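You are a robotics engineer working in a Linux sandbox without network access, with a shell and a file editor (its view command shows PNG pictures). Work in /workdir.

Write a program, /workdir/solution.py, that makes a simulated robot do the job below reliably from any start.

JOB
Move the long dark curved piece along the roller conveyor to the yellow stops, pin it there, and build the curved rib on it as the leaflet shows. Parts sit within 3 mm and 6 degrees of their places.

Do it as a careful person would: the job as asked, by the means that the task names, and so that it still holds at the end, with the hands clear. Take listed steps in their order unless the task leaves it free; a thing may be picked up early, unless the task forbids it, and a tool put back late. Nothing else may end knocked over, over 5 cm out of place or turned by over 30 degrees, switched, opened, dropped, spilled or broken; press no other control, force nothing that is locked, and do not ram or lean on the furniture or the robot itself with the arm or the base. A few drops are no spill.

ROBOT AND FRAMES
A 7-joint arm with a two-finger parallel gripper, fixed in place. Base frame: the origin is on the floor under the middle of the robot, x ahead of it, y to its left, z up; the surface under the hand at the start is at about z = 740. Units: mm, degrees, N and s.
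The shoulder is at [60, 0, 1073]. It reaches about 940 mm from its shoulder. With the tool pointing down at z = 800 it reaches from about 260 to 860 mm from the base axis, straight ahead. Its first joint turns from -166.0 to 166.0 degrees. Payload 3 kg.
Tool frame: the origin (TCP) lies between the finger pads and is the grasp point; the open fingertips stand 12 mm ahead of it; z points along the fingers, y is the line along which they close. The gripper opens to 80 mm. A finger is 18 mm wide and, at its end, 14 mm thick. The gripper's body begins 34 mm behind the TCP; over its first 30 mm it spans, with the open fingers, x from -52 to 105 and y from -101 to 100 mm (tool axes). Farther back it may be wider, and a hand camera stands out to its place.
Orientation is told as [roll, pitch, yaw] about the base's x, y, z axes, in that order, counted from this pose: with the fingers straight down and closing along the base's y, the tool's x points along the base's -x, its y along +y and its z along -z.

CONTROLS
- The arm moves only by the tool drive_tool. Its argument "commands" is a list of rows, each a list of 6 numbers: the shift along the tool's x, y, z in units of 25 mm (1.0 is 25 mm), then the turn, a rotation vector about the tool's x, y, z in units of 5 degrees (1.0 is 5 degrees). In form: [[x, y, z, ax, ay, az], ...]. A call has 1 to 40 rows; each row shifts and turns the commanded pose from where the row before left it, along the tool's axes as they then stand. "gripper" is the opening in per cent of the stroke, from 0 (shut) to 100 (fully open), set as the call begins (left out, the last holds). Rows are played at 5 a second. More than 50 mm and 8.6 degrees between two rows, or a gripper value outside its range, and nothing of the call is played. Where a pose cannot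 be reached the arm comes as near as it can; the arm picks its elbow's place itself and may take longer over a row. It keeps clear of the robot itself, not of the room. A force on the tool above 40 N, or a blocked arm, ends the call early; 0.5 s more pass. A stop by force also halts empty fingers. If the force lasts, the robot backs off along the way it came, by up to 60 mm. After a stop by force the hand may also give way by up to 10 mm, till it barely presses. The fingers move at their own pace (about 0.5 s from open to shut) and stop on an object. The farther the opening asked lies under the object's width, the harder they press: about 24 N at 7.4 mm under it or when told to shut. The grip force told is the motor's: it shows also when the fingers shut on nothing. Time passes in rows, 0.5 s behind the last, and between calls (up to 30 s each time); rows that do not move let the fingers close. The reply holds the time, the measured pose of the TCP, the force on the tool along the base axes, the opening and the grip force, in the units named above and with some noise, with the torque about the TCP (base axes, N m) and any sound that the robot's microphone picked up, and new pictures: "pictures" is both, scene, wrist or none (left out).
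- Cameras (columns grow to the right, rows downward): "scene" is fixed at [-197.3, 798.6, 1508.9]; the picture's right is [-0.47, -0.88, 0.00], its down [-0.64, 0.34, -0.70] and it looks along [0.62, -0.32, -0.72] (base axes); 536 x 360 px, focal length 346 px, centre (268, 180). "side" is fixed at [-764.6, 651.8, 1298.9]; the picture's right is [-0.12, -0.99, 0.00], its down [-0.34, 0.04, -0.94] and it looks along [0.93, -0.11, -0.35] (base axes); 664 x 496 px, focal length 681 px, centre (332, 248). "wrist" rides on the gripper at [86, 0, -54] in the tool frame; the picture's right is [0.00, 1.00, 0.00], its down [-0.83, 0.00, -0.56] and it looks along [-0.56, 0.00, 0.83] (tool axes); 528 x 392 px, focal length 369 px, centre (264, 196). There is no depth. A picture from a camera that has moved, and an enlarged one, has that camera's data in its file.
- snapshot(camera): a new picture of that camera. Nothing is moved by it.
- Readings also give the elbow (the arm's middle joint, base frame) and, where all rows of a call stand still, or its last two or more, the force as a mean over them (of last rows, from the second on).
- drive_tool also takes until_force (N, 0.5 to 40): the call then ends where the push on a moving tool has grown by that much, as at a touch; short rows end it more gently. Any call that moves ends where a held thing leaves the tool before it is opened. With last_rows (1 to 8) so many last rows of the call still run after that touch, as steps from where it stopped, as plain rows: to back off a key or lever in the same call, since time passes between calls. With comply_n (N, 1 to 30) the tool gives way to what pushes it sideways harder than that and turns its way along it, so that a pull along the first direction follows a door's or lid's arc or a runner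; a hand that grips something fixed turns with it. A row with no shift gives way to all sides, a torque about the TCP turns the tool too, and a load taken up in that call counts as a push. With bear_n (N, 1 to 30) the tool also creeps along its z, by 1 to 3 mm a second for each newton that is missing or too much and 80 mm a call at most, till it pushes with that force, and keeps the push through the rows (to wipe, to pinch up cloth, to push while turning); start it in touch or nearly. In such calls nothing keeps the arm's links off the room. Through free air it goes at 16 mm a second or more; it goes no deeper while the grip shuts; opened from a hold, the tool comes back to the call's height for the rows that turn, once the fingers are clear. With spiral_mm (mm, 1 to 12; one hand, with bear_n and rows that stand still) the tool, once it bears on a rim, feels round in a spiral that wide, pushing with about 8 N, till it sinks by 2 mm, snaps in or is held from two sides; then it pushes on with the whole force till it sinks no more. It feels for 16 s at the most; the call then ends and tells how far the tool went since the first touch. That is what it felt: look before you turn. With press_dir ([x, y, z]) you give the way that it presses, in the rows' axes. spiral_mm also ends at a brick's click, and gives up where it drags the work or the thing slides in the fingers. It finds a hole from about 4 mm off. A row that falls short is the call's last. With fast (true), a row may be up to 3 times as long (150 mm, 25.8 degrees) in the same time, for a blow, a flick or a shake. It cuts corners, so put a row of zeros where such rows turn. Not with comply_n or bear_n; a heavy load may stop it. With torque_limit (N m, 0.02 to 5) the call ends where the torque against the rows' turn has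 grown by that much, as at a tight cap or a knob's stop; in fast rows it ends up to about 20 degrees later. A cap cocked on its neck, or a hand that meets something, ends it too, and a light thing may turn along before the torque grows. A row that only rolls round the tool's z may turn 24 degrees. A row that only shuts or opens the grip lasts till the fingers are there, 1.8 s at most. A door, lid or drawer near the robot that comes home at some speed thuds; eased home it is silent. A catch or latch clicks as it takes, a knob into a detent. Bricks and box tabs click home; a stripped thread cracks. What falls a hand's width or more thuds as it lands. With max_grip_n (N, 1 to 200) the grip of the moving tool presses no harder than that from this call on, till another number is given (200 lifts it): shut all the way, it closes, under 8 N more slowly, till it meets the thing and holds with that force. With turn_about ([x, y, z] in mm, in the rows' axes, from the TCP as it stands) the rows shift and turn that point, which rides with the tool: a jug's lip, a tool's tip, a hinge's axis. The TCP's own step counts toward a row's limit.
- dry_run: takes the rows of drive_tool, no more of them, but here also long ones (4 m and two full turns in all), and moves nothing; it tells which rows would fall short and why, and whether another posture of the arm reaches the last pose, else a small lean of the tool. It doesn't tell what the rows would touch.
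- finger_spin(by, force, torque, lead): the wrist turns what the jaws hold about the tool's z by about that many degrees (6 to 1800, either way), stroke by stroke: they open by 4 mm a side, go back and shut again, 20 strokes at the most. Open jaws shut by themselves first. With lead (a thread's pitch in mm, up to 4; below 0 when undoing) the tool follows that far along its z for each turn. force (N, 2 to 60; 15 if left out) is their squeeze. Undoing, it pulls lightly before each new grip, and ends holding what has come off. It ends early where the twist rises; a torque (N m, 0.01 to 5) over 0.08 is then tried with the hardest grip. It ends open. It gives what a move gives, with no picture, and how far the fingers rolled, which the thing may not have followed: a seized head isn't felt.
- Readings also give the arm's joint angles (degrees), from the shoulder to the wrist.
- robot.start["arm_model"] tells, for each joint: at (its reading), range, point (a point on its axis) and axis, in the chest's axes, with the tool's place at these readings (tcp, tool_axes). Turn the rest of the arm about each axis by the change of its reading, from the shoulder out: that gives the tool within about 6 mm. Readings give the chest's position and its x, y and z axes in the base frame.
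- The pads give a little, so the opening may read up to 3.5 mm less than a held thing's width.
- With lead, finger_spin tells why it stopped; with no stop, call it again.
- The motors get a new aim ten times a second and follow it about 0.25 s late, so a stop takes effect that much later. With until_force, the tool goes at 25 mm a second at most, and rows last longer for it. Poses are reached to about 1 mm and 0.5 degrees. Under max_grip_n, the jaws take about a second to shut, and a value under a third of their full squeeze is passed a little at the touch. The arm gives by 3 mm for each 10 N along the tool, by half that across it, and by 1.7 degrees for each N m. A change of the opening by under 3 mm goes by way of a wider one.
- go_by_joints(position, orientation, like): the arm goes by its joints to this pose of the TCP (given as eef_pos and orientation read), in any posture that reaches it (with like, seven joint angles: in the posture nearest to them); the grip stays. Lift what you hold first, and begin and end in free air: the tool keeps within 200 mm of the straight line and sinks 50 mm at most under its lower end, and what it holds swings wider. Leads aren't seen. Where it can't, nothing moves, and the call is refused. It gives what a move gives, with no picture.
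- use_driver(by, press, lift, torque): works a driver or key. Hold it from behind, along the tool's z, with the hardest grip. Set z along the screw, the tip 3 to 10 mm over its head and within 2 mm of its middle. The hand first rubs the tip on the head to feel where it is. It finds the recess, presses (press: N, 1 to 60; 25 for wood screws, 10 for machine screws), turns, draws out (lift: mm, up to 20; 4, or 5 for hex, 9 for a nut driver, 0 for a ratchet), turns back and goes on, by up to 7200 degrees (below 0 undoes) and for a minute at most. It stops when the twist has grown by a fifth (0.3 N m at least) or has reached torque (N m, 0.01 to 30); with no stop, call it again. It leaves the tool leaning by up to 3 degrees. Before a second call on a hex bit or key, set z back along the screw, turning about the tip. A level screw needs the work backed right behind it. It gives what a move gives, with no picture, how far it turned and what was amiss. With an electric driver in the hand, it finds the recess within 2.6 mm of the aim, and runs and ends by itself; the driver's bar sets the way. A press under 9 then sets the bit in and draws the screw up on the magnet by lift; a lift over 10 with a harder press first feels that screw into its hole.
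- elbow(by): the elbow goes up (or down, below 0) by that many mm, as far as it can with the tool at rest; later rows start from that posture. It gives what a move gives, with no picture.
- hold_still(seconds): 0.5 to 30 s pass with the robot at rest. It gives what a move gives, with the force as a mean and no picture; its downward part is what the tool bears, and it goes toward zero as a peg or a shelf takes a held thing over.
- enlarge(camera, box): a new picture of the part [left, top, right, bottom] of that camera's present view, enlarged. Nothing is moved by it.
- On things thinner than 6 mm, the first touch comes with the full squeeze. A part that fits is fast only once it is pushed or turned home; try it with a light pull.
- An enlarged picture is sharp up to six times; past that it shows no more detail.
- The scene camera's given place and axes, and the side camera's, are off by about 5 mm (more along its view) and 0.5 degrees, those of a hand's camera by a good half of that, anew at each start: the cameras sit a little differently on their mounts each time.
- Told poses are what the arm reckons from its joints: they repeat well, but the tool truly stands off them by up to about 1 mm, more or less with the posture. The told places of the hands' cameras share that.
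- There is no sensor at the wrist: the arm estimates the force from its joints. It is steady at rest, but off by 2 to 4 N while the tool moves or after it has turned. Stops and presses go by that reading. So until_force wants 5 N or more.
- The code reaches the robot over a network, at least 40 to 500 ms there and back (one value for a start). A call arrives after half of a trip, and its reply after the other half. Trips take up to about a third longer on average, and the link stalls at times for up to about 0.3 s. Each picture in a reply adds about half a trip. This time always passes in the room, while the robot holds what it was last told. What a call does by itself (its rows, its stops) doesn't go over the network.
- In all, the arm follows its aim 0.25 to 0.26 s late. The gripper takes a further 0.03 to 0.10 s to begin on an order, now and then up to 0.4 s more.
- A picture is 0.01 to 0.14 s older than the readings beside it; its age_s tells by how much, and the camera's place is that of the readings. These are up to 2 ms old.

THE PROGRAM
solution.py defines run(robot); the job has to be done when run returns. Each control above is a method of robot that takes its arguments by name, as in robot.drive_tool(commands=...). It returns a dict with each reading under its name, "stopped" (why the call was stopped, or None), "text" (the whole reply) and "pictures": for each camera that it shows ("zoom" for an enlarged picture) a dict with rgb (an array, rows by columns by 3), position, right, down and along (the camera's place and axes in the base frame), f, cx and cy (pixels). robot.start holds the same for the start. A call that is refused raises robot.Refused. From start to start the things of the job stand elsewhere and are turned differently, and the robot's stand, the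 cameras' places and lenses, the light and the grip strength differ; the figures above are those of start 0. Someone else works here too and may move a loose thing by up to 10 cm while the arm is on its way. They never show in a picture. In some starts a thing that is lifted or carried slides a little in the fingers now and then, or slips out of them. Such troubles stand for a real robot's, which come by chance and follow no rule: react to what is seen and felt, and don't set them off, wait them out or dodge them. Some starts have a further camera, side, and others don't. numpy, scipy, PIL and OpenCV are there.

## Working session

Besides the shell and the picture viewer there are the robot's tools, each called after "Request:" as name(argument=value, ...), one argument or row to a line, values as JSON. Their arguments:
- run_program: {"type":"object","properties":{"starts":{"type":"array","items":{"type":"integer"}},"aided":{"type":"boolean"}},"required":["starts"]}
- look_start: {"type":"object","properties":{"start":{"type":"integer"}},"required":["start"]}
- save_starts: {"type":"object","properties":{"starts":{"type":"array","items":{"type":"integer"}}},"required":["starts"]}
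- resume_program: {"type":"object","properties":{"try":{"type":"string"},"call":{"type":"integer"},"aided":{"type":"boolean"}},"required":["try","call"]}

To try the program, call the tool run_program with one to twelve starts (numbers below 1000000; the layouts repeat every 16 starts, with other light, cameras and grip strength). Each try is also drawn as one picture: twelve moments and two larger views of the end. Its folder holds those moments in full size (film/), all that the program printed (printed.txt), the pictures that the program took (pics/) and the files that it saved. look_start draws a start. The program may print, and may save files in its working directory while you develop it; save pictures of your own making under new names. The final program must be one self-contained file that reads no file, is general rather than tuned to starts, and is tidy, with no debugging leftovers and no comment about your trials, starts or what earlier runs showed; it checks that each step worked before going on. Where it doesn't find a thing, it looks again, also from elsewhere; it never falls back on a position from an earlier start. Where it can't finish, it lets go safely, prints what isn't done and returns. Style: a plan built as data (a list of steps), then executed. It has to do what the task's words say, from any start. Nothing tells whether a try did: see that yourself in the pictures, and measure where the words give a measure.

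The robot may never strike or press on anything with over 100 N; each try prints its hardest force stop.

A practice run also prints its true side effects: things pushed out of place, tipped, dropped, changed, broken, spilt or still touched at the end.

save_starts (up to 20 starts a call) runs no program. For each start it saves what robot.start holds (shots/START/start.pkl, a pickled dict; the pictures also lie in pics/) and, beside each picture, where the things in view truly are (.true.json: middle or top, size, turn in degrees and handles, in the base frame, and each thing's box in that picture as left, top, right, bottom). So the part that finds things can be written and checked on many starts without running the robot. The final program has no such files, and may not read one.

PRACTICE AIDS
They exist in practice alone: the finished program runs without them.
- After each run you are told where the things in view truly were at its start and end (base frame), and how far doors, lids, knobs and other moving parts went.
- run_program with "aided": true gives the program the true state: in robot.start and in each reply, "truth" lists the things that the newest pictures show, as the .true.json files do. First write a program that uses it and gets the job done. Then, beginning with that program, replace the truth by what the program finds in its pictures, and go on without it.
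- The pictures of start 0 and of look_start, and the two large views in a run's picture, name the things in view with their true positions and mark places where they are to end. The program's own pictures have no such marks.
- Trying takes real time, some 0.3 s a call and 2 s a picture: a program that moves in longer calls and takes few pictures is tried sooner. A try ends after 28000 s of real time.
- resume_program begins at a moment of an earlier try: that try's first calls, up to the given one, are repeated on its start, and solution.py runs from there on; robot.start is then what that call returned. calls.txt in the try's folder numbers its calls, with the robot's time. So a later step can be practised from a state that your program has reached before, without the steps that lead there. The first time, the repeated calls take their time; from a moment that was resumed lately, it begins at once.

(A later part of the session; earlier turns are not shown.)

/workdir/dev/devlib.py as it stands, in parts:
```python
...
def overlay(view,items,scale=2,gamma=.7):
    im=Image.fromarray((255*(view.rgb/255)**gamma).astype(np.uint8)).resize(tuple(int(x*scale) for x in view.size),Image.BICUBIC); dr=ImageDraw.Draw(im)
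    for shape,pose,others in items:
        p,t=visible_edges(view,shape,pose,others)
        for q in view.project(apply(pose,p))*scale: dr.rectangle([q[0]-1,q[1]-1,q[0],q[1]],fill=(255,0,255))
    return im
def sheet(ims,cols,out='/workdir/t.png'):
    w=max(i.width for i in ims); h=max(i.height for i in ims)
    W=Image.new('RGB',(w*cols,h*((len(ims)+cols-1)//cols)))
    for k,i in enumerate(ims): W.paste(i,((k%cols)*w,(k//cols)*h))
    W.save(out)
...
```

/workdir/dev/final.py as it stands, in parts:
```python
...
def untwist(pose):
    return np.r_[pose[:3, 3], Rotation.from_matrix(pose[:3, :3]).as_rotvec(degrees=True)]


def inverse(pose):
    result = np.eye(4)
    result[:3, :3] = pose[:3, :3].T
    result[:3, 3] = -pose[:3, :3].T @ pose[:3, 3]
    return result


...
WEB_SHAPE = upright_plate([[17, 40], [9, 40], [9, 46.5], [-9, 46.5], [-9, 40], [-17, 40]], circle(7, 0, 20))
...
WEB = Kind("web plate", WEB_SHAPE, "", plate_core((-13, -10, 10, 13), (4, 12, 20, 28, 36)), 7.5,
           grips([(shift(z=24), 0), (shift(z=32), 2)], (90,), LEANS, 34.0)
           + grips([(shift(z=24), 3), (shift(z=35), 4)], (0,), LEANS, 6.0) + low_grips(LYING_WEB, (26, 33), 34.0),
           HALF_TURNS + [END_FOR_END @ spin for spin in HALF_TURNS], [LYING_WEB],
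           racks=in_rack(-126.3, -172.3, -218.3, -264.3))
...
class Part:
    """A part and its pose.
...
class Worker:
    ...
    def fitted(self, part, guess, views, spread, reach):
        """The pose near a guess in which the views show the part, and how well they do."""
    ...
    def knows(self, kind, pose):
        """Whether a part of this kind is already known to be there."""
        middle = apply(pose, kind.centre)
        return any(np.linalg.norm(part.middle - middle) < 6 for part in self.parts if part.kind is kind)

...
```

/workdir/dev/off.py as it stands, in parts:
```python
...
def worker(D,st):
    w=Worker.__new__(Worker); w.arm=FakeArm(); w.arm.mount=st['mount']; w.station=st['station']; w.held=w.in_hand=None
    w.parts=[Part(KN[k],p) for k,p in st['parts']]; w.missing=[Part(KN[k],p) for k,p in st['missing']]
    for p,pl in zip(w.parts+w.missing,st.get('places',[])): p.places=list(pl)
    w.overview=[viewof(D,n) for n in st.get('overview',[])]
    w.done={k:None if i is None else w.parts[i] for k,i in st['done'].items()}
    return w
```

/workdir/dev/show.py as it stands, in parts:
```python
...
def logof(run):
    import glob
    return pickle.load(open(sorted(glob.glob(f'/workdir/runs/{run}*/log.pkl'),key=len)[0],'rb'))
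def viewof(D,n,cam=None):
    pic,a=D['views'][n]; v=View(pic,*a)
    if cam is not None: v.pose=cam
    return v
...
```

```bash
cd /workdir/dev; cat tail.py x_drop.py res.py ev.sh off.py show.py; ./ev.sh 051_start1 | cut -c1-220 | head -120
```

```text
# ================================================================ development only
import pickle as _pk, time as _time, traceback as _tb
np.set_printoptions(precision=2, suppress=True, linewidth=200)
_D = {"fits": [], "views": [], "calls": [], "states": [], "w": None}
_SHAPES = {id(v): k for k, v in list(globals().items()) if k.endswith("_SHAPE") or k in ("FIT_UP_PLATE", "FINGER", "FURNITURE", "FIXED")}
_name = lambda shape: _SHAPES.get(id(shape), "FIXED")
def _rel(p):
    w = _D["w"]
    return untwist(p if w is None or w.station is None else inverse(w.station) @ p)
_view_init = View.__init__
def _vi(self, picture, *a, **k):
    _view_init(self, picture, *a, **k); self.n = len(_D["views"]); self.args = a
    _D["views"].append(({k: v for k, v in picture.items()}, a))
View.__init__ = _vi
_fit = fit_pose
def fit_pose(shape, pose, views, spread, others=(), reach=3.0, about=None, **k):
    out = _fit(shape, pose, views, spread, others, reach, about, **k)
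    _D["fits"].append(dict(shape=_name(shape), guess=pose, views=[v.n for v in views], cams=[v.pose for v in views], spread=spread,
                           others=[(_name(s), p) for s, p in others], reach=reach, about=about, pose=out[0], support=out[1]))
    if not _D.get("quiet"): print(f"   fit#{len(_D['fits'])-1} {_name(shape)} v{[v.n for v in views]} sup {out[1]:.2f} at {_rel(out[0])} moved {untwist(inverse(pose if about is None else about) @ out[0] @ inverse(pose) @ (pose if about is None else about))}")
    return out
_read = Arm.read
def _rd(self, reply):
    _D["ncalls"] += 1
    try: r = _read(self, reply)
    except Trouble:
        _D["calls"].append({k: v for k, v in reply.items() if k != "pictures"})
        print(f"  c{len(_D['calls'])-1} t{reply['t']:.0f} {_rel(self.pose)[:3]} SLIPPED", (self.stopped or "")[:20]); raise
    _D["calls"].append({k: v for k, v in reply.items() if k != "pictures"})
    extra = [l for l in reply["text"].splitlines() if not l.startswith(("t:", "eef", "orient", "force", "torque", "width", "finger_f", "joint", "elbow", "chest", "mean force", "stopped in row", "picture", "wrist"))]
    lean, yaw = lean_and_yaw(self.pose)
    extra = [l for l in extra if not l.startswith(("truth", "true", "stops so", "joints allow"))]
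    print(f"  c{len(_D['calls'])-1} t{reply['t']:.0f} {_rel(self.pose)[:3]} lean {np.linalg.norm(lean):.1f} yaw {yaw:.1f} st {stretch(self.pose):.0f} w {self.width} f {self.force}", (self.stopped or "")[:50], " ".join(extra)[:200])
    return r
Arm.read = _rd
_winit = Worker.__init__
def _wi(self, robot):
    _D["w"] = None; _winit(self, robot); _D["w"] = self
Worker.__init__ = _wi
def _state(w):
    return dict(call=_D["ncalls"], mount=w.arm.mount, station=w.station, parts=[(p.kind.name, p.pose) for p in w.parts],
                missing=[(p.kind.name, p.pose) for p in w.missing], places=[list(p.places) for p in w.parts + w.missing], overview=[v.n for v in w.overview], done={k: p and w.parts.index(p) for k, p in w.done.items()})
_D["ncalls"] = -1
_reaches = Arm.reaches
def _rc(self, *t):
    ok = _reaches(self, *t); _D["ncalls"] += 1
    if not ok: print("   dry_run: short")
    return ok
Arm.reaches = _rc
_grasp = Worker.grasp
def _gr(self, part, grip):
    print(f"   GRASP {part.kind.name} at {_rel(part.pose)} grip {untwist(grip.tool @ DOWN)} w {grip.width:.1f} cost {grip.cost:.1f} play {grip.play} feel {grip.feel}")
    return _grasp(self, part, grip)
Worker.grasp = _gr
_examine = Worker.examine
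def _ex(self, sought, guess, views):
    n = len(_D["views"]); st = _state(self); out = _examine(self, sought, guess, views)
    _D.setdefault("exams", []).append(dict(kind=sought.kind.name, hint=sought.pose, guess=guess, far=[v.n for v in views], views=list(range(n, len(_D["views"]))), out=out, state=st, call=len(_D["calls"]) - 1))
    tr = [t for c in _D["calls"][-6:] for t in c.get("truth") or [] if t["name"][-5:] == sought.kind.name[-5:]]
    mid = apply(out[0], (sought.kind.skin.max(0) + sought.kind.skin.min(0)) / 2)
    t = min(tr, key=lambda t: np.linalg.norm(t["centre"] - mid)) if tr else None
    print(f"   EXAM#{len(_D['exams'])-1} {sought.kind.name} guess {_rel(guess)[:3].round()} -> {_rel(out[0]).round()} tilt {angle_between(out[0][:3, 2], UP):.0f} sup {out[1]:.2f} views {len(_D['views']) - n}", t and f"true err {np.linalg.norm(t['centre'] - mid):.1f} tilt {t['tilt']}")
    return out
Worker.examine = _ex
_sight = Worker.sightings
def _sg(self, view, sought):
    _D["quiet"] = True; out = _sight(self, view, sought); _D["quiet"] = False
    _D.setdefault("sights", []).append(dict(kind=sought.kind.name, hint=sought.pose, view=view.n, out=out, state=_state(self), call=len(_D["calls"]) - 1))
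    print(f"   SIGHT#{len(_D['sights'])-1} {sought.kind.name} v{view.n}:", [(_rel(p)[:3].round().tolist(), round(s, 2)) for p, s in out[:4]], f"cpu {_time.process_time():.0f}")
    return out
Worker.sightings = _sg
_survey0 = Worker.survey
def _sv(self):
    out = _survey0(self); _D.setdefault("surveys", []).append(dict(views=[v.n for v in out], state=_state(self))); print("   SURVEY", [v.n for v in out])
    return out
Worker.survey = _sv
def _wrap(action):
    def act(worker, step):
        _D["states"].append((step.name, _state(worker)))
        print(f"== {step.name} (call {_D['ncalls']}, cpu {_time.process_time():.0f})")
        try:
            return action(worker, step)
        except Trouble as t:
            print("!! trouble:", t); _D.setdefault("troubles", []).append(f"{step.name}: {t}"); raise
        finally:
            if action.__name__ == "find_station" and worker.station is not None:
                print("   mount", untwist(worker.arm.mount), "station", untwist(worker.station))
    return act
for _s in PLAN: _s.action = _wrap(_s.action)
_run = run
def run(robot):
    try:
        _run(robot)
    except Exception:
        print(_tb.format_exc())
    finally:
        _w, _D["w"] = _D["w"], None
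        _pk.dump(_D, open("log.pkl", "wb"))
        print("." + " " * 2300 + ".")
        print("SLIPS", [t.split(":")[0] for t in _D.get("troubles", []) if "slipped" in t], "TROUBLES", [t[:70] for t in _D.get("troubles", []) if "slipped" not in t], "LEFT", [s.name for s in PLAN if s.name not in _w.done], "cpu", round(_time.process_time()), "calls", len(_D["calls"]), "views", len(_D["views"]))
_push = Worker.push
def _ps(self, part):
    print("   GRASP-PUSH", part.kind.name, part.jams); return _push(self, part)
Worker.push = _ps

# development only: let go of the part somewhere on its way
import os as _os
_DROP = dict(p=0.5, seen=set(), rng=np.random.default_rng(int.from_bytes(_os.urandom(4), "little")))
_travel = Worker.travel
def _tr(self, target):
    rng = _DROP["rng"]
    if not self.held or id(self.held) in _DROP["seen"]:
        return _travel(self, target)
    _DROP["seen"].add(id(self.held))
    if rng.random() > _DROP["p"]:
        return _travel(self, target)
    arm, got = self.arm, []
    arm.go = lambda *t, **k: got.append(t)
    try: _travel(self, target)
    finally: del arm.go
    poses = arm.route(got[0], 10.0)
    k = int(rng.integers(1, len(poses))) if rng.random() < _DROP.get("far", 0.4) else int(rng.integers(1, min(12, len(poses))))
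    arm.go(*poses[2:k:3], poses[k] @ twist(rng.normal(size=6) * [1.5, 1.5, 0, 2, 3, 2]), step=30.0)
    print("   FORCED DROP", self.held.kind.name, _rel(arm.pose)[:3])
    _D.setdefault("drops", []).append((self.held.kind.name, _rel(arm.pose)[:3].round().tolist(), len(_D["calls"])))
    arm.stand(2, gripper=min(100.0, (arm.width + 14) / 0.8))
    arm.stand(3, gripper=0.0)
    arm.stand(3, gripper=0.0)
    print("   (still held)")
    return _travel(self, target)
Worker.travel = _tr
def _run(robot):
    worker, tries, skipped = Worker(robot), collections.Counter(), set()
    while left := [step for step in PLAN if step.name not in worker.done and step.name not in skipped and (not step.host or step.host in worker.done)]:
        step = left[0]
        tries[step.name] += 1
        if tries[step.name] > _DROP.get("most", 5):
            print("SKIP", step.name); skipped.add(step.name); worker.missing = []
            if step.kind is not None:
                odd = [p for p in worker.parts if p.kind is step.kind and p not in worker.done.values() and not p.sits_at(p.places[0])]
                for k, p in enumerate(odd): worker.done[f"dummy {step.name} {k}"] = p
            continue
        try:
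            placed = step.action(worker, step)
            worker.done[step.name] = placed
        except (Trouble, robot.Refused) as trouble:
            print(f"{step.name}: {trouble}")
            if "nowhere" in str(trouble): tries[step.name] += 5
            worker.recover()
"""res.py run 'step name' [nth] -> x_res.py with the state at that step; prints the call to resume from"""
import sys
from show import *
D=logof(sys.argv[1]); st=[s for n,s in D['states'] if n==sys.argv[2]][int(sys.argv[3]) if len(sys.argv)>3 else 0]
pickle.dump((st,[D['views'][n] for n in st['overview']]),open('/workdir/dev/res.pkl','wb'))
open('x_res.py','w').write("""
_KINDS={k.name:k for k in KINDS}
_wi0=Worker.__init__
def _wi1(self,robot):
    st,ov=_pk.loads(__import__('zlib').decompress(__import__('base64').b64decode(%r)))
    _D["ncalls"]=st['call']-1
    _wi0(self,robot); self.arm.mount=st['mount']; self.station=st['station']
    self.parts=[Part(_KINDS[k],p) for k,p in st['parts']]; self.missing=[Part(_KINDS[k],p) for k,p in st['missing']]
    for p,pl in zip(self.parts+self.missing,st['places']): p.places=list(pl)
    self.overview=[View(p,*a) for p,a in ov]
    self.done={k:None if i is None else self.parts[i] for k,i in st['done'].items()}
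Worker.__init__=_wi1
"""%__import__('base64').b64encode(__import__('zlib').compress(open('/workdir/dev/res.pkl','rb').read())))
print('call',st['call'])
#!/bin/bash
# ev.sh run_start [from] : events only
grep -h "^==\|!!\|EXAM\|GRASP\|FORCED\|SKIP\|SLIPPED\|clearing\|dry_run\|Traceback\|Error" /workdir/runs/$1/printed.txt | sed -n "/${2:-==}/,/${3:-XXXX}/p" | sed -e 's/  */ /g' -e 's/\. / /g' -e 's/\.\]/]/g' -e 's/\(\.[0-9]\)[0-9]/\1/g' | uniq -c | sed 's/^ *1 //' | cut -c1-190
"""offline Worker from a logged state"""
from show import *
import glob
for _f in ('p4_arm.py','p5_job.py'): exec(open('/workdir/dev/'+_f).read())
np.set_printoptions(precision=1,suppress=True,linewidth=200)
KN={k.name:k for k in KINDS}
class FakeArm:
    width=80.0
    def reaches(self,*t): return True
def worker(D,st):
    w=Worker.__new__(Worker); w.arm=FakeArm(); w.arm.mount=st['mount']; w.station=st['station']; w.held=w.in_hand=None
    w.parts=[Part(KN[k],p) for k,p in st['parts']]; w.missing=[Part(KN[k],p) for k,p in st['missing']]
    for p,pl in zip(w.parts+w.missing,st.get('places',[])): p.places=list(pl)
    w.overview=[viewof(D,n) for n in st.get('overview',[])]
    w.done={k:None if i is None else w.parts[i] for k,i in st['done'].items()}
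    return w
"""show.py run cols scale fit#... : overlays of logged fits (prefix v for plain views)"""
import sys
from devlib import *
FIXED=FURNITURE+FIT_UP_PLATE
def logof(run):
    import glob
    return pickle.load(open(sorted(glob.glob(f'/workdir/runs/{run}*/log.pkl'),key=len)[0],'rb'))
def viewof(D,n,cam=None):
    pic,a=D['views'][n]; v=View(pic,*a)
    if cam is not None: v.pose=cam
    return v
def fitof(D,k):
    f=D['fits'][k]; vs=[viewof(D,n,c) for n,c in zip(f['views'],f['cams'])]
    return f,vs,globals()[f['shape']],[(globals()[s],p) for s,p in f['others']]
if __name__=='__main__':
    D=logof(sys.argv[1]); sc=float(sys.argv[3]); ims=[]
    for a in sys.argv[4:]:
        if a[0]=='v': ims.append(overlay(viewof(D,int(a[1:])),[],sc,.85)); continue
        f,vs,shape,oth=fitof(D,int(a))
        for v in vs: ims.append(overlay(v,[(shape,f['pose'],oth+v.fingers)],sc,.85))
    sheet(ims,int(sys.argv[2]))
== find the fixture (call 0, cpu 1)
== find the parts (call 21, cpu 1)
 EXAM#0 short curved strip guess [-461 -210 -48] -> [-461 -209 -48 -0 -0 -5] tilt 0 sup 0.9 views 1 true err 0.9 tilt 0
 EXAM#1 locating pin guess [ 124 -163 -27] -> [ 125 -164 -26 -1 1 45] tilt 1 sup 0.8 views 1 true err 0.7 tilt 0
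 EXAM#2 locating pin guess [-49 -72 -26] -> [-49 -73 -24 0 -0 48] tilt 0 sup 0.8 views 3 true err 0.5 tilt 0
 EXAM#3 long curved piece guess [-430 15 -0] -> [-430 14 1 -0 -0 -0] tilt 0 sup 0.8 views 1 true err 1.5 tilt 0
== long piece onto the plate (call 57, cpu 27)
 GRASP long curved piece at [-429.9 14.4 0 -0 -0 -0.0] grip [ 99.1 -11.0 14 0 -0 167.2] w 34.0 cost 2.5 play 14.0 feel False
== long piece to the stops (call 72, cpu 27)
 GRASP long curved piece at [-45.5 1.7 0.1 -0 -0 0.0] grip [ 0 0 14 0 -0 180] w 34.0 cost 0.0 play 14.0 feel False
== pin 1 (call 87, cpu 27)
 GRASP locating pin at [ 124.5 -164.1 -25 -0 -0 44.5] grip [ 0 0 14 0 -0 30] w 19.0 cost 0.0 play 14.0 feel False
 FORCED DROP locating pin [ 122.3 -151.9 43.3 ]
 c74 t205 [ 122.4 -152.0 43.2 ] SLIPPED 
!! trouble: the part has slipped out of the hand
== pin 1 (call 101, cpu 28)
 EXAM#4 locating pin guess [ 92 -92 -38] -> [ 84 -91 -38 -106 15 -91] tilt 91 sup 0.7 views 5 true err 1.3 tilt 90
 GRASP locating pin at [-48.5 -73.1 -25 -0 -0 47.7] grip [-2.8 -2.8 14 0 -0 45 ] w 19.0 cost 2.0 play 14.0 feel False
== pin 2 (call 146, cpu 40)
      2  dry_run: short
 GRASP locating pin at [ 83.6 -91.4 -38.3 -105.8 15.1 -91.1] grip [ 0.7 -9.1 8.3 -61.2 94.2 -103.0] w 42.9 cost 6.7 play 14.0 feel True
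 EXAM#5 locating pin guess [ 260 -216 -38] -> [ 262 -206 -38 27 -111 105] tilt 92 sup 0.8 views 3 true err 0.8 tilt 90
 GRASP locating pin at [ 261.5 -205.7 -38.5 89.9 -3.6 -3.6] grip [ 0 6.3 17.0 -31.3 31.3 85.9] w 19.0 cost 4.0 play 14.0 feel True
== web 1 (call 232, cpu 53)
 GRASP web plate at [-264.3 -159.5 -37.3 -0 -0 90 ] grip [ 0 0 24 0 -0 90] w 34.0 cost 0.0 play 14.0 feel False
 c167 t464 [-200.3 -128.4 70.6 ] SLIPPED stopped in row 12: t
!! trouble: the part has slipped out of the hand
== web 1 (call 245, cpu 53)
 EXAM#6 web plate guess [-220 -132 -56] -> [-211 -149 9 -129 -106 15] tilt 164 sup 0.7 views 3 true err 0.5 tilt 16
 EXAM#7 web plate guess [-212 -164 0] -> [-208 -171 -32 -26 22 -149] tilt 25 sup 0.3 views 3 true err 19.8 tilt 16
 EXAM#8 web plate guess [128 -0 0] -> [108 -2 30 19 102 -8] tilt 104 sup 0.3 views 3 true err 297.5 tilt 0
 EXAM#9 web plate guess [ 8 16 0] -> [ 19 10 24 129 -7 -125] tilt 92 sup 0.3 views 3 true err 215.3 tilt 0
 EXAM#10 web plate guess [-128 -0 0] -> [-116 -2 17 -8 62 10] tilt 62 sup 0.3 views 3 true err 169.7 tilt 0
 EXAM#11 web plate guess [ 181 -149 -42] -> [ 181 -148 -42 73 73 67] tilt 95 sup 0.5 views 5 true err 328.1 tilt 0
 EXAM#12 web plate guess [-329 21 6] -> [-322 43 12 86 50 -42] tilt 96 sup 0.3 views 3 true err 200.5 tilt 16
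 EXAM#13 web plate guess [ -22 -161 6] -> [ 10 -157 5 123 -117 4] tilt 169 sup 0.3 views 3 true err 134.4 tilt 0
 EXAM#14 web plate guess [-442 -60 6] -> [-458 -56 19 -58 84 85] tilt 90 sup 0.4 views 3 true err 267.5 tilt 16
 EXAM#15 web plate guess [ 125 -150 -43] -> [ 123 -150 -42 70 70 68] tilt 91 sup 0.3 views 3 true err 270.3 tilt 0
 EXAM#16 web plate guess [ 185 -152 -43] -> [ 187 -155 -46 74 68 73] tilt 92 sup 0.5 views 3 true err 334.3 tilt 0
!! trouble: a web plate is nowhere to be seen
== web 1 (call 380, cpu 141)
 EXAM#17 web plate guess [-212 -164 0] -> [-210 -182 -1 1 162 7] tilt 161 sup 0.4 views 3 true err 22.9 tilt 16
 EXAM#18 web plate guess [128 -0 0] -> [127 -1 -1 -2 2 1] tilt 3 sup 0.3 views 3 true err 301.2 tilt 0
 EXAM#19 web plate guess [-124 4 0] -> [ -93 3 15 103 8 -132] tilt 76 sup 0.3 views 3 true err 163.7 tilt 0
 EXAM#20 web plate guess [-56 16 0] -> [-64 11 37 5 146 54] tilt 133 sup 0.3 views 3 true err 199.8 tilt 0
 EXAM#21 web plate guess [ 181 -149 -42] -> [ 181 -148 -43 72 72 68] tilt 94 sup 0.5 views 3 true err 328.0 tilt 0
 EXAM#22 web plate guess [-418 -217 -40] -> [-406 -197 -38 53 -58 160] tilt 52 sup 0.3 views 3 true err 188.9 tilt 16
 EXAM#23 web plate guess [-443 -60 6] -> [-431 -55 18 -63 73 77] tilt 87 sup 0.5 views 3 true err 243.7 tilt 16
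 EXAM#24 web plate guess [ 10 -166 6] -> [ -0 -182 -39 22 57 12] tilt 61 sup 0.4 views 3 true err 145.3 tilt 0
 EXAM#25 web plate guess [-486 25 6] -> [-478 0 11 -33 81 96] tilt 75 sup 0.4 views 3 true err 307.8 tilt 16
 EXAM#26 web plate guess [ -1 -160 5] -> [ 10 -160 8 -118 -128 4] tilt 174 sup 0.4 views 3 true err 133.6 tilt 0
!! trouble: a web plate is nowhere to be seen
SKIP web 1
== web 2 (call 491, cpu 220)
 GRASP web plate at [-172.3 -159.5 -37.3 -0 -0 90 ] grip [ 0 0 24 0 -0 90] w 34.0 cost 0.0 play 14.0 feel False
 FORCED DROP web plate [-142.0 -133.6 61.1 ]
 c353 t1093 [-142.0 -133.5 61.2 ] SLIPPED 
!! trouble: the part has slipped out of the hand
== web 2 (call 504, cpu 220)
 EXAM#27 web plate guess [-218 -160 -37] -> [-218 -159 -35 3 0 84] tilt 3 sup 0.4 views 3 true err 6.6 tilt 16
 EXAM#28 web plate guess [-132 -100 -56] -> [-129 -79 -41 94 -7 -8] tilt 94 sup 0.9 views 3 true err 0.9 tilt 86
 GRASP web plate at [-126.3 -159.5 -37.3 -0 -0 90 ] grip [ 0 0 24 0 -0 90] w 34.0 cost 0.0 play 14.0 feel False
 FORCED DROP web plate [ -81.0 -107.2 47.3 ]
 c389 t1184 [ -81.2 -107.4 47.3 ] SLIPPED 
!! trouble: the part has slipped out of the hand
== web 2 (call 547, cpu 231)
 EXAM#29 web plate guess [ -80 -104 -56] -> [ -81 -107 -1 131 124 0] tilt 180 sup 0.8 views 3 true err 1.0 tilt 0
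 GRASP web plate at [ -80.7 -107.5 -0.7 130.6 123.6 0.0] grip [ 0 -0 16 180 -0 -0] w 6.0 cost 3.0 play 14.0 feel False
== web 3 (call 585, cpu 238)
      2  dry_run: short
 GRASP web plate at [-129 -79.1 -42 89.7 -7.4 -7.4 ] grip [ -0 9.5 11.2 -69.2 69.2 69.2] w 34.0 cost 9.9 play 14.0 feel True
 EXAM#30 web plate guess [ 20 -216 -56] -> [ 37 -232 -45 -89 -19 20] tilt 90 sup 0.8 views 3 true err 0.7 tilt 90
 GRASP web plate at [ 37.4 -231.8 -45 25.4 -113.2 -113.2] grip [ -0 12.7 10.9 -104.0 -104.0 -37.8] w 34.0 cost 4.0 play 14.0 feel True
== web 4 (call 659, cpu 250)
Traceback (most recent call last):
ValueError: min() iterable argument is empty
```

```bash
cd /workdir/dev; cat > a31.py <<'EOF'
from off import *
D=logof('051_start1')
e=D['exams'][6]; print(e['views'], e['far'], [ (k, untwist(inverse(e['state']['station'])@p)[:3]) for k,p in e['state']['missing']])
w=worker(D,e['state'])
ims=[]
for n in e['views']:
    v=viewof(D,n)
    ims.append(overlay(v,[(WEB_SHAPE,e['out'][0],[]),(WEB_SHAPE,w.station@WEB.racks[2],[(WEB_SHAPE,e['out'][0])])],1.5,.85))
    ims.append(overlay(v,[],1.5,.85))
sheet(ims,2)
views=[viewof(D,n) for n in e['far']]
p=Part(WEB,w.station@WEB.racks[2])
print('alone',w.fitted(p,p.pose,views,(1,1,1,1,1,1),2.0)[1])
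w.parts.append(Part(WEB,e['out'][0]))
for sp,r in (((1,)*6,2.0),((3,3,3,4,4,4),3.0)):
  for vs in (views,[viewof(D,n) for n in e['views']]):
    pose,s=w.fitted(p,p.pose,vs,sp,r); print(s,untwist(inverse(p.pose)@pose))
print(w.knows(WEB,p.pose), np.linalg.norm(w.parts[-1].middle-p.middle))
EOF
python3 a31.py; cat p3_vision.py | sed -n 1,400p
```

```text
[63, 64, 65] [57, 58, 59, 60, 61, 62] [('web plate', array([-264.5, -159.3,  -37.6])), ('web plate', array([-218.3, -159.5,  -37.3]))]
alone 0.46503496503496505
0.5682926829268292 [ 0.3 -0.2 -0.3 -0.5 -0.6 -0.3]
0.3356643356643357 [ 0.6 -0.8 -0.7 -0.3  0.2 -0.1]
0.5406162464985994 [ 0.6 -0.2 -1.4 -1.  -1.4 -0.7]
0.3585746102449889 [ 0.4 -1.7  0.4 -2.5  0.4 -0.2]
False 14.073125619089703


# ---------------------------------------------------------------- pictures

DIRECTIONS = 12
# Rounds of a scatter search: poses tried, share of the spread, its limit, reach of an edge, edge points, poses kept.
SCATTERINGS = ((30000, 1.0, 180, 6.0, 100, 300), (9000, 0.35, 8, 4.0, 150, 150),
               (5000, 0.15, 4, 2.5, 250, 80), (3000, 0.06, 2, 1.5, 320, 500))


class View:
    """A picture with its camera. `mount` is the correction of the told camera pose, in the camera's axes."""

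    def __init__(self, picture, mount=np.eye(4), width=80.0):
        self.told = np.eye(4)
        self.told[:3] = np.array([picture[key] for key in ("right", "down", "along", "position")], float).T
        self.told[:3, :3] = Rotation.from_matrix(self.told[:3, :3]).as_matrix()
        self.pose = self.told @ mount
        self.f, self.centre = picture["f"], np.array([picture["cx"], picture["cy"]])
        self.rgb = white_balanced(cv2.GaussianBlur(np.asarray(picture["rgb"], np.float32), (0, 0), 0.7))
        self.size = np.array(self.rgb.shape[1::-1])
        self.tool = self.told @ inverse(CAMERA_IN_TOOL)
        self.fingers = [(FINGER, self.tool @ pose) for pose in finger_poses(width)]

    def project(self, points, pose=None):
        local = apply(inverse(self.pose if pose is None else pose), points)
        return self.centre + self.f * local[..., :2] / np.maximum(local[..., 2:], 1.0)

    def on_level(self, pixels, z):
        """Where the rays through these pixels meet a level plane."""
        pixels = np.asarray(pixels, float)
        rays = np.concatenate([(pixels - self.centre) / self.f, np.ones(pixels.shape[:-1] + (1,))], -1)
        rays = rays @ self.pose[:3, :3].T
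        return self.pose[:3, 3] + rays * (z - self.pose[2, 3]) / np.minimum(rays[..., 2:], -1e-3)

    def shows(self, pixels, margin=3):
        return ((pixels > margin) & (pixels < self.size - margin)).all(-1)

    def read(self, image, pixels):
        """The image's values at a two-dimensional array of pixels."""
        return cv2.remap(image, (pixels - 0.5).astype(np.float32), None, cv2.INTER_LINEAR,
                         borderMode=cv2.BORDER_REPLICATE)

    def edge_maps(self):
        """For each of a number of directions, the picture's edges that run that way."""
        doubled = doubled_slope(self.rgb)
        slope = 100 * np.sqrt(doubled)
        edges = cv2.Canny(slope.real.astype(np.int16), slope.imag.astype(np.int16), 120, 200, L2gradient=True) > 0
        directions = np.linspace(0, 2 * np.pi, DIRECTIONS, endpoint=False)[:, None, None]
        return edges & (np.cos(np.angle(-doubled) - directions) > 0.85)

    def edge_distances(self):
        return np.minimum([cv2.distanceTransform(np.uint8(~edges), cv2.DIST_L2, 5) for edges in self.edge_maps], 50)

    def off_axis(self, point):
        return angle_between(self.pose[:3, 2], point - self.pose[:3, 3])

    def covered(self, points, radius):
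        """The pixels near these points."""
        pixels = self.project(points)
        mask = np.zeros(self.size[::-1], np.uint8)
        mask[tuple(pixels[self.shows(pixels, 0)].astype(int).T[::-1])] = 1
        return widened(mask, radius) > 0

    def news(self, earlier, explained):
        """The view with only the edges that an earlier one from the same place lacks, away from explained points."""
        pixels = np.dstack(np.meshgrid(*map(np.arange, self.size))) + 0.5
        there = earlier.project(self.on_level(pixels, TABLE_HEIGHT + 20))
        old, new = np.log(earlier.read(earlier.rgb, there) + 20), np.log(self.rgb + 20)
        new -= np.median(new - old, axis=(0, 1))
        change = np.maximum(new - widened(old, 1), -widened(-old, 1) - new).max(2)
        kept = [edges & (earlier.read(widened(np.uint8(former), 2), there) > 0)
                for edges, former in zip(self.edge_maps, earlier.edge_maps)]
        fingers = np.vstack([apply(pose, FINGER_SKIN) for _, pose in self.fingers])
        view = copy.copy(self)
        view.edge_maps = (self.edge_maps & (widened(change, 2) > 0.1) & ~np.any(kept, 0) & earlier.shows(there)
                          & ~self.covered(explained, 3) & ~self.covered(fingers, 14))
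        return view


def white_balanced(rgb):
    """The picture without the colour cast that its nearly grey pixels have."""
    pixels = rgb[::4, ::4].reshape(-1, 3) + 1
    greys = np.vstack([pixels[pixels.max(1) < 1.35 * pixels.min(1)], np.ones(3, np.float32)])
    return rgb / np.median(greys / greys.mean(1, keepdims=True), axis=0)


def widened(image, radius):
    return cv2.dilate(image, np.ones((2 * radius + 1, 2 * radius + 1), np.uint8))


def doubled_slope(rgb):
    """The square of the contrast's slope as a complex number, which is the same for both senses of an edge."""
    slope = np.gradient(rgb, axis=1) + 1j * np.gradient(rgb, axis=0)
    return (slope ** 2).sum(2) * (40 / (rgb.mean(2) + 25)) ** 2


def hidden_from(view, points, others):
    """Which of the points lie behind one of the other (shape, pose) pairs."""
    hidden = np.zeros(len(points), bool)
    for shape, pose in others:
        for solid in shape:
            back = inverse(pose @ solid.frame)
            hidden |= solid.hides(apply(back, view.pose[:3, 3]), apply(back, points))
    return hidden


def visible_edges(view, shape, pose, others=()):
    """Points and tangents, in the shape's frame, of the edges that the view should show."""
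    edges = np.vstack([solid.edges for solid in shape])
    sight = apply(inverse(pose), view.pose[:3, 3]) - edges[:, :3]
    first, second = (sight * edges[:, 6:9]).sum(1) > 0, (sight * edges[:, 9:12]).sum(1) > 0
    edges = edges[np.where(edges[:, 12] > 0, first ^ second, first | second)]
    edges = edges[view.shows(view.project(apply(pose, edges[:, :3])))]
    edges = edges[~hidden_from(view, apply(pose, edges[:, :3]), [(shape, pose)] + list(others))]
    return edges[:, :3], edges[:, 3:6]


def edge_normals(view, points, tangents):
    pixels = view.project(points)
    along = unit(view.project(points + 0.2 * tangents) - pixels)
    return pixels, along[..., ::-1] * [1, -1]


def match_edges(view, points, tangents, reach):
    """For each model point, the picture's edge across it within `reach` pixels.

    Gives its pixel, its normal (toward the brighter side) and a weight.
    """
    pixels, normals = edge_normals(view, points, tangents)
    steps = np.arange(-np.ceil(reach) - 1.5, np.ceil(reach) + 1.6, 0.5)
    line = pixels[:, None] + steps[None, :, None] * normals[:, None]
    along = normals[:, None, ::-1] * [1, -1]
    profile = sum(view.read(view.rgb, line + k * along) for k in (-1.2, 0, 1.2)) / 3
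    slope = np.linalg.norm(profile[:, 2:] - profile[:, :-2], axis=2)
    before, here, after = slope[:, :-2], slope[:, 1:-1], slope[:, 2:]
    steps = steps[2:-2]
    contrast = 40 * here / (profile[:, 2:-2].mean(2) + 25)
    peaks = (here >= before) & (here > after) & (contrast > 1.2)
    merit = peaks * np.sqrt(np.minimum(contrast, 12)) * np.exp(-0.5 * (steps / (0.6 * reach)) ** 2)
    best = np.arange(len(points)), merit.argmax(1)
    bend = np.minimum(before[best] - 2 * here[best] + after[best], -1e-6)
    offset = steps[best[1]] + np.clip(0.25 * (before[best] - after[best]) / bend, -0.5, 0.5)
    rising = (profile[:, 4:] - profile[:, :-4]).sum(2)[best] > 0
    return (pixels + offset[:, None] * normals, np.where(rising[:, None], normals, -normals),
            peaks[best] * np.minimum(contrast[best] / 5, 1))


def solve_edges(arrange, spread, reaches, guess=0.0):
    """Finds the unknowns that lay the models' edges on the pictures' edges.

    arrange(unknowns) lists (view, camera pose, shape, pose, others); `spread` is how far each unknown may be
    from zero. One more unknown takes up the fraction of a pixel by which bright faces look too large.
    Gives the unknowns, the share of edge points that found their edge, and the number of points.
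    """
    spread = np.r_[spread, 0.5]
    free = np.flatnonzero(spread > 0)
    unknowns = np.r_[np.zeros(len(spread) - 1) + guess, 0.0]
    errors = weights = np.zeros(0)
    for reach in reaches:
        matches = []
        for view, camera, shape, pose, others in arrange(unknowns[:-1]):
            view.pose = camera
            points, tangents = visible_edges(view, shape, pose, others)
            if len(points):
                matches.append((points,) + match_edges(view, apply(pose, points), tangents @ pose[:3, :3].T, reach))
            else:
                matches.append((points, np.zeros((0, 2)), np.zeros((0, 2)), np.zeros(0)))
        weights = np.concatenate([match[3] for match in matches])
        if len(weights) < 10:
            return unknowns[:-1], 0.0, len(weights)

        def residuals(values):
            return np.concatenate([((view.project(apply(pose, points), camera) - found) * normals).sum(1)
                                   for (view, camera, _, pose, _), (points, found, normals, _)
                                   in zip(arrange(values[:-1]), matches)]) + values[-1]

        errors = residuals(unknowns)
        slopes = np.array([residuals(unknowns + 0.01 * np.eye(len(spread))[k]) - errors for k in free]).T / 0.01
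        for scale in (0.6, 0.35, 0.2, 0.2):
            trust = weights / (1 + (errors / max(scale * reach, 0.4)) ** 2) ** 2 / max(1.0, reach / 2) ** 2
            step = np.linalg.solve((slopes.T * trust) @ slopes + np.diag(spread[free] ** -2),
                                   -(slopes.T * trust) @ errors - unknowns[free] / spread[free] ** 2)
            unknowns[free] += step
            errors = errors + slopes @ step
    return unknowns[:-1], float(np.mean((weights > 0) & (np.abs(errors) < 0.9))), len(weights)


def fit_pose(shape, pose, views, spread, others=(), reach=3.0, about=None):
    """Lays a shape on its edges in the views, from a guess that is within `reach` mm.

    `spread` is how far the guess may be off along and about the axes of the pose `about` (else its own).
    Gives the pose and the share of its visible edges that were found.
    """
    about = pose if about is None else about
    rest = inverse(about) @ pose
    scale = np.mean([view.f / np.linalg.norm(view.pose[:3, 3] - pose[:3, 3]) for view in views])
    reaches = np.geomspace(max(reach * scale, 2.0), 1.6, 5)

    def arrange(six):
        return [(view, view.pose, shape, about @ twist(six) @ rest, list(others) + view.fingers) for view in views]

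    six, support, count = solve_edges(arrange, spread, np.r_[reaches, 1.6])
    return about @ twist(six) @ rest, support * min(1.0, count / 30)


def edge_scores(view, edges, poses, reach):
    """For each of many poses, how near the edges that face the camera come to like edges of the picture."""
    local = (inverse(view.pose) @ poses).astype(np.float32)
    points = apply_each(local, edges[:, :3])
    eyes = -(local[:, None, :3, 3] @ local[:, :3, :3])[:, 0]
    first, second = (eyes @ normals.T > (normals * edges[:, :3]).sum(1) for normals in (edges[:, 6:9], edges[:, 9:12]))
    flat = points[..., :2] / points[..., 2:]
    pixels = view.centre + view.f * flat
    seen = np.where(edges[:, 12] > 0, first ^ second, first | second) & view.shows(pixels)
    tangents = (edges[:, 3:6] @ local[:, :3, :3].swapaxes(1, 2))[seen]
    runs = tangents[:, :2] - flat[seen] * tangents[:, 2:]
    direction = np.round(np.arctan2(runs[:, 1], runs[:, 0]) * DIRECTIONS / np.pi).astype(int) % DIRECTIONS
    column, row = pixels[seen].astype(int).T
    misses = view.edge_distances[direction, row, column] * points[seen, 2] / view.f
    return np.bincount(np.nonzero(seen)[0], np.maximum(0, 1 - misses / reach), len(poses)) / (seen.sum(1) + 5)


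def scatter_search(kind, pose, views, spread, about, ground=None):
    """The few poses that suit the views best among many that are scattered round a guess, ever more narrowly.

    `spread` is as for fit_pose. With a ground, the first ones are made to rest on it.
    """
    random = np.random.default_rng(len(views))
    edges = random.permutation(np.vstack([solid.edges for solid in kind.shape]).astype(np.float32))
    poses = pose[None]
    for count, share, most, reach, points, kept in SCATTERINGS:
        noise = random.normal(size=(count, 6)) * np.minimum(np.multiply(spread, share), most)
        moves = np.tile(np.eye(4), (count, 1, 1))
        moves[:, :3, :3], moves[:, :3, 3] = Rotation.from_rotvec(noise[:, 3:], degrees=True).as_matrix(), noise[:, :3]
        poses = about @ moves @ inverse(about) @ poses[random.integers(len(poses), size=count)]
        if ground and share == 1.0:
            poses[:, 2, 3] -= ground.gap(poses, edges[:points, :3])
        poses = poses[np.argsort(-sum(edge_scores(view, edges[:points], poses, reach) for view in views))[:kept]]
    distinct = []
    for pose in poses:
        if len(distinct) < 3 and all(kind.distance(pose, other) > 4 for other in distinct):
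            distinct.append(pose)
    return distinct


def line_kernel(cells, angle):
    """A kernel that takes the mean along a line of about so many cells."""
    half = int(cells / 2)
    kernel = np.zeros((2 * half + 1, 2 * half + 1))
    kernel[half] = 1 / len(kernel)
    return ndimage.rotate(kernel, -angle, reshape=False, order=1)


def busiest_places(views, kind, grid):
    """Level poses of a part, on a ground's grid, where the views have most strong edges; the busiest first.

    For a painted kind only edges beside its colour count; a long kind is laid along the busiest line.
    """
    total, count = 0.0, 0.5
    for view in views:
        pixels = view.project(grid)
        edges = np.float32(view.edge_maps.any(0) * np.minimum(np.abs(doubled_slope(view.rgb)) / 30, 1))
        if kind.colour:
            edges *= widened(np.uint8(colour_masks(view.rgb)[kind.colour]), 3)
        density = cv2.GaussianBlur(edges, (0, 0), 11 * view.f / (view.pose[2, 3] - TABLE_HEIGHT))
        total, count = total + view.read(density, pixels) * view.shows(pixels, 10), count + view.shows(pixels, 10)
    angles = np.arange(0, 180, 2)
    lines = np.array([cv2.filter2D(total / count, -1, line_kernel(kind.length / Ground.GRID, angle),
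                                   borderType=cv2.BORDER_CONSTANT) for angle in angles])
    density, yaws = lines.max(0), heading(grid[0, 1] - grid[0, 0]) + angles[lines.argmax(0)]
    peaks = (density == ndimage.maximum_filter(density, 11)) & (density > 0.005)
    return [shift(*grid[peaks][k]) @ turn(z=yaws[peaks][k]) @ shift(*-kind.centre) for k in np.argsort(-density[peaks])]


def colour_masks(rgb):
    """Where the colours are the yellow, the red and the blue of the painted parts."""
    red, green, blue = np.moveaxis(rgb + 6.0, -1, 0)
    return {"yellow": (red > 1.9 * blue) & (green > 1.55 * blue) & (red > 70),
            "red": (red > 1.5 * green) & (red > 1.5 * blue) & (green < 1.35 * blue),
            "blue": (blue > 1.6 * red) & (green > 1.25 * red)}


def blob_centres(mask):
    _, _, stats, centres = cv2.connectedComponentsWithStats(mask.astype(np.uint8))
    return centres[1:][stats[1:, cv2.CC_STAT_AREA] >= 3] + 0.5


def station_in(view):
    """The station's pose from its yellow stops and painted parts, and how many of them are seen there."""
    masks = colour_masks(view.rgb)
    seen = [view.on_level(blob_centres(masks[colour]), TABLE_HEIGHT - TABLE + point[2])[:, :2]
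            for colour, point in LANDMARKS]
    model = np.array([point[:2] for _, point in LANDMARKS])
    best, best_score = None, 0.0
    for i, j in itertools.combinations([k for k in range(len(seen)) if len(seen[k])], 2):
        span = model[j] - model[i]
        for a, b in itertools.product(seen[i], seen[j]):
            if abs(np.linalg.norm(b - a) - np.linalg.norm(span)) > 14:
                continue
            pose = (shift(*(a + b) / 2, TABLE_HEIGHT - TABLE) @ turn(z=heading(b - a) - heading(span))
                    @ shift(*-(model[i] + model[j]) / 2))
            places = apply(pose, np.c_[model, np.zeros(len(model))])[:, :2]
            misses = [np.linalg.norm(blobs - place, axis=1).min() for blobs, place in zip(seen, places) if len(blobs)]
            score = sum(max(0.0, 1 - (miss / 20) ** 2) for miss in misses)
            if score > best_score:
                best, best_score = pose, score
    return best, best_score


def calibrate(views, station):
    """The camera's mount and the station's pose that suit all these views, and how well the worst view then fits."""
    spread = np.array([3, 3, 3, 0.5, 0.5, 0.5, 5, 5, 5, 1e-3, 1e-3, 1])
    stops = np.array([[x, y, 5.0] for x, y in STOPS])
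    sighted = []
    for view in views:
        blobs = blob_centres(colour_masks(view.rgb)["yellow"])
        for stop, pixel in zip(stops, view.project(apply(station, stops))):
            misses = np.linalg.norm(blobs - pixel, axis=1)
            if view.shows(pixel, 30) and (misses < 40).any():
                sighted.append((view, stop, blobs[misses.argmin()]))

    def stop_misses(unknowns):
        misses = [view.project(apply(station @ twist(unknowns[6:]), stop), view.told @ twist(unknowns[:6])) - blob
                  for view, stop, blob in sighted]
        return np.concatenate(misses + [unknowns / spread])

    def arrange(unknowns):
        return [(view, view.told @ twist(unknowns[:6]), FIT_UP_PLATE, station @ twist(unknowns[6:]), view.fingers)
                for view in views]

    rough = least_squares(stop_misses, np.zeros(12), loss="soft_l1", x_scale=spread).x
    unknowns, _, _ = solve_edges(arrange, spread, (6, 5, 4, 3, 2, 1.6, 1.6), rough)
    worst = min(solve_edges(lambda _: [scene], [], [2.0])[1] for scene in arrange(unknowns))
    return twist(unknowns[:6]), station @ twist(unknowns[6:]), worst


def colour_share(view, kind, pose, others):
    """The share of the part, as far as it is in sight, that has the kind's colour."""
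    points = apply(pose, kind.core)
    points = points[view.shows(view.project(points))]
    points = points[~hidden_from(view, points, list(others) + view.fingers)]
    if len(points) < 3:
        return 0.0
    masks = colour_masks(view.read(view.rgb, view.project(points)[None]))
    return float(np.mean(masks[kind.colour] if kind.colour else ~np.any(list(masks.values()), axis=0)))


def outline_matches(view, kind, rest, level, count=4):
    """Likely poses of a part that rests on a level surface, by the match of its outline from above."""
    points, tangents = rest.outline
    radius = np.linalg.norm(points[:, :2], axis=1).max()
    cell = 1.0 if radius < 60 else 2.0
    height = level + points[:, 2].mean()
    frame = view.on_level(view.size * [[0, 0], [1, 0], [0, 1], [1, 1]], height)[:, :2]
    corner = np.maximum(frame.min(0), view.pose[:2, 3] - 450)
    far_corner = np.minimum(frame.max(0), view.pose[:2, 3] + 450)
    x, y = np.meshgrid(np.arange(corner[0], far_corner[0], cell), np.arange(corner[1], far_corner[1], cell))
    pixels = view.project(np.dstack([x, y, np.full(x.shape, height)]))
    flat = cv2.GaussianBlur(view.read(view.rgb, pixels), (0, 0), 0.8)
    doubled = doubled_slope(flat) * view.shows(pixels)
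    doubled = doubled / (np.abs(doubled) + 1.0)
    doubled = cv2.GaussianBlur(np.dstack([doubled.real, doubled.imag]).astype(np.float32), (0, 0), 0.8)
    size = int(radius / cell) + 2
    best, best_angle = np.full(x.shape, -1.0), np.zeros(x.shape)
    for angle in np.arange(0, rest.turns, min(10.0, np.degrees(2.5 * cell / radius))):
        spin = turn(z=angle)
        cells = np.round(apply(spin, points)[:, :2] / cell).astype(int) + size
        across = -(apply(spin, tangents)[:, :2] @ [1, 1j]) ** 2
        score = 0.0
        for channel, values in enumerate((across.real, across.imag)):
            kernel = np.zeros((2 * size + 1, 2 * size + 1), np.float32)
            np.add.at(kernel, (cells[:, 1], cells[:, 0]), values / len(points))
            score = score + cv2.filter2D(doubled[..., channel], -1, kernel, borderType=cv2.BORDER_CONSTANT)
        best_angle[score > best] = angle
        best = np.maximum(best, score)
    if kind.colour:
        best *= cv2.blur(colour_masks(flat)[kind.colour].astype(np.float32), (15, 15)) > 0.3
    rows, columns = np.nonzero((best == ndimage.maximum_filter(best, 15)) & (best > 0.22))
    order = np.argsort(-best[rows, columns])[:count]
    return [shift(x[r, c], y[r, c], level) @ turn(z=best_angle[r, c]) @ rest.pose
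            for r, c in zip(rows[order], columns[order])]
```

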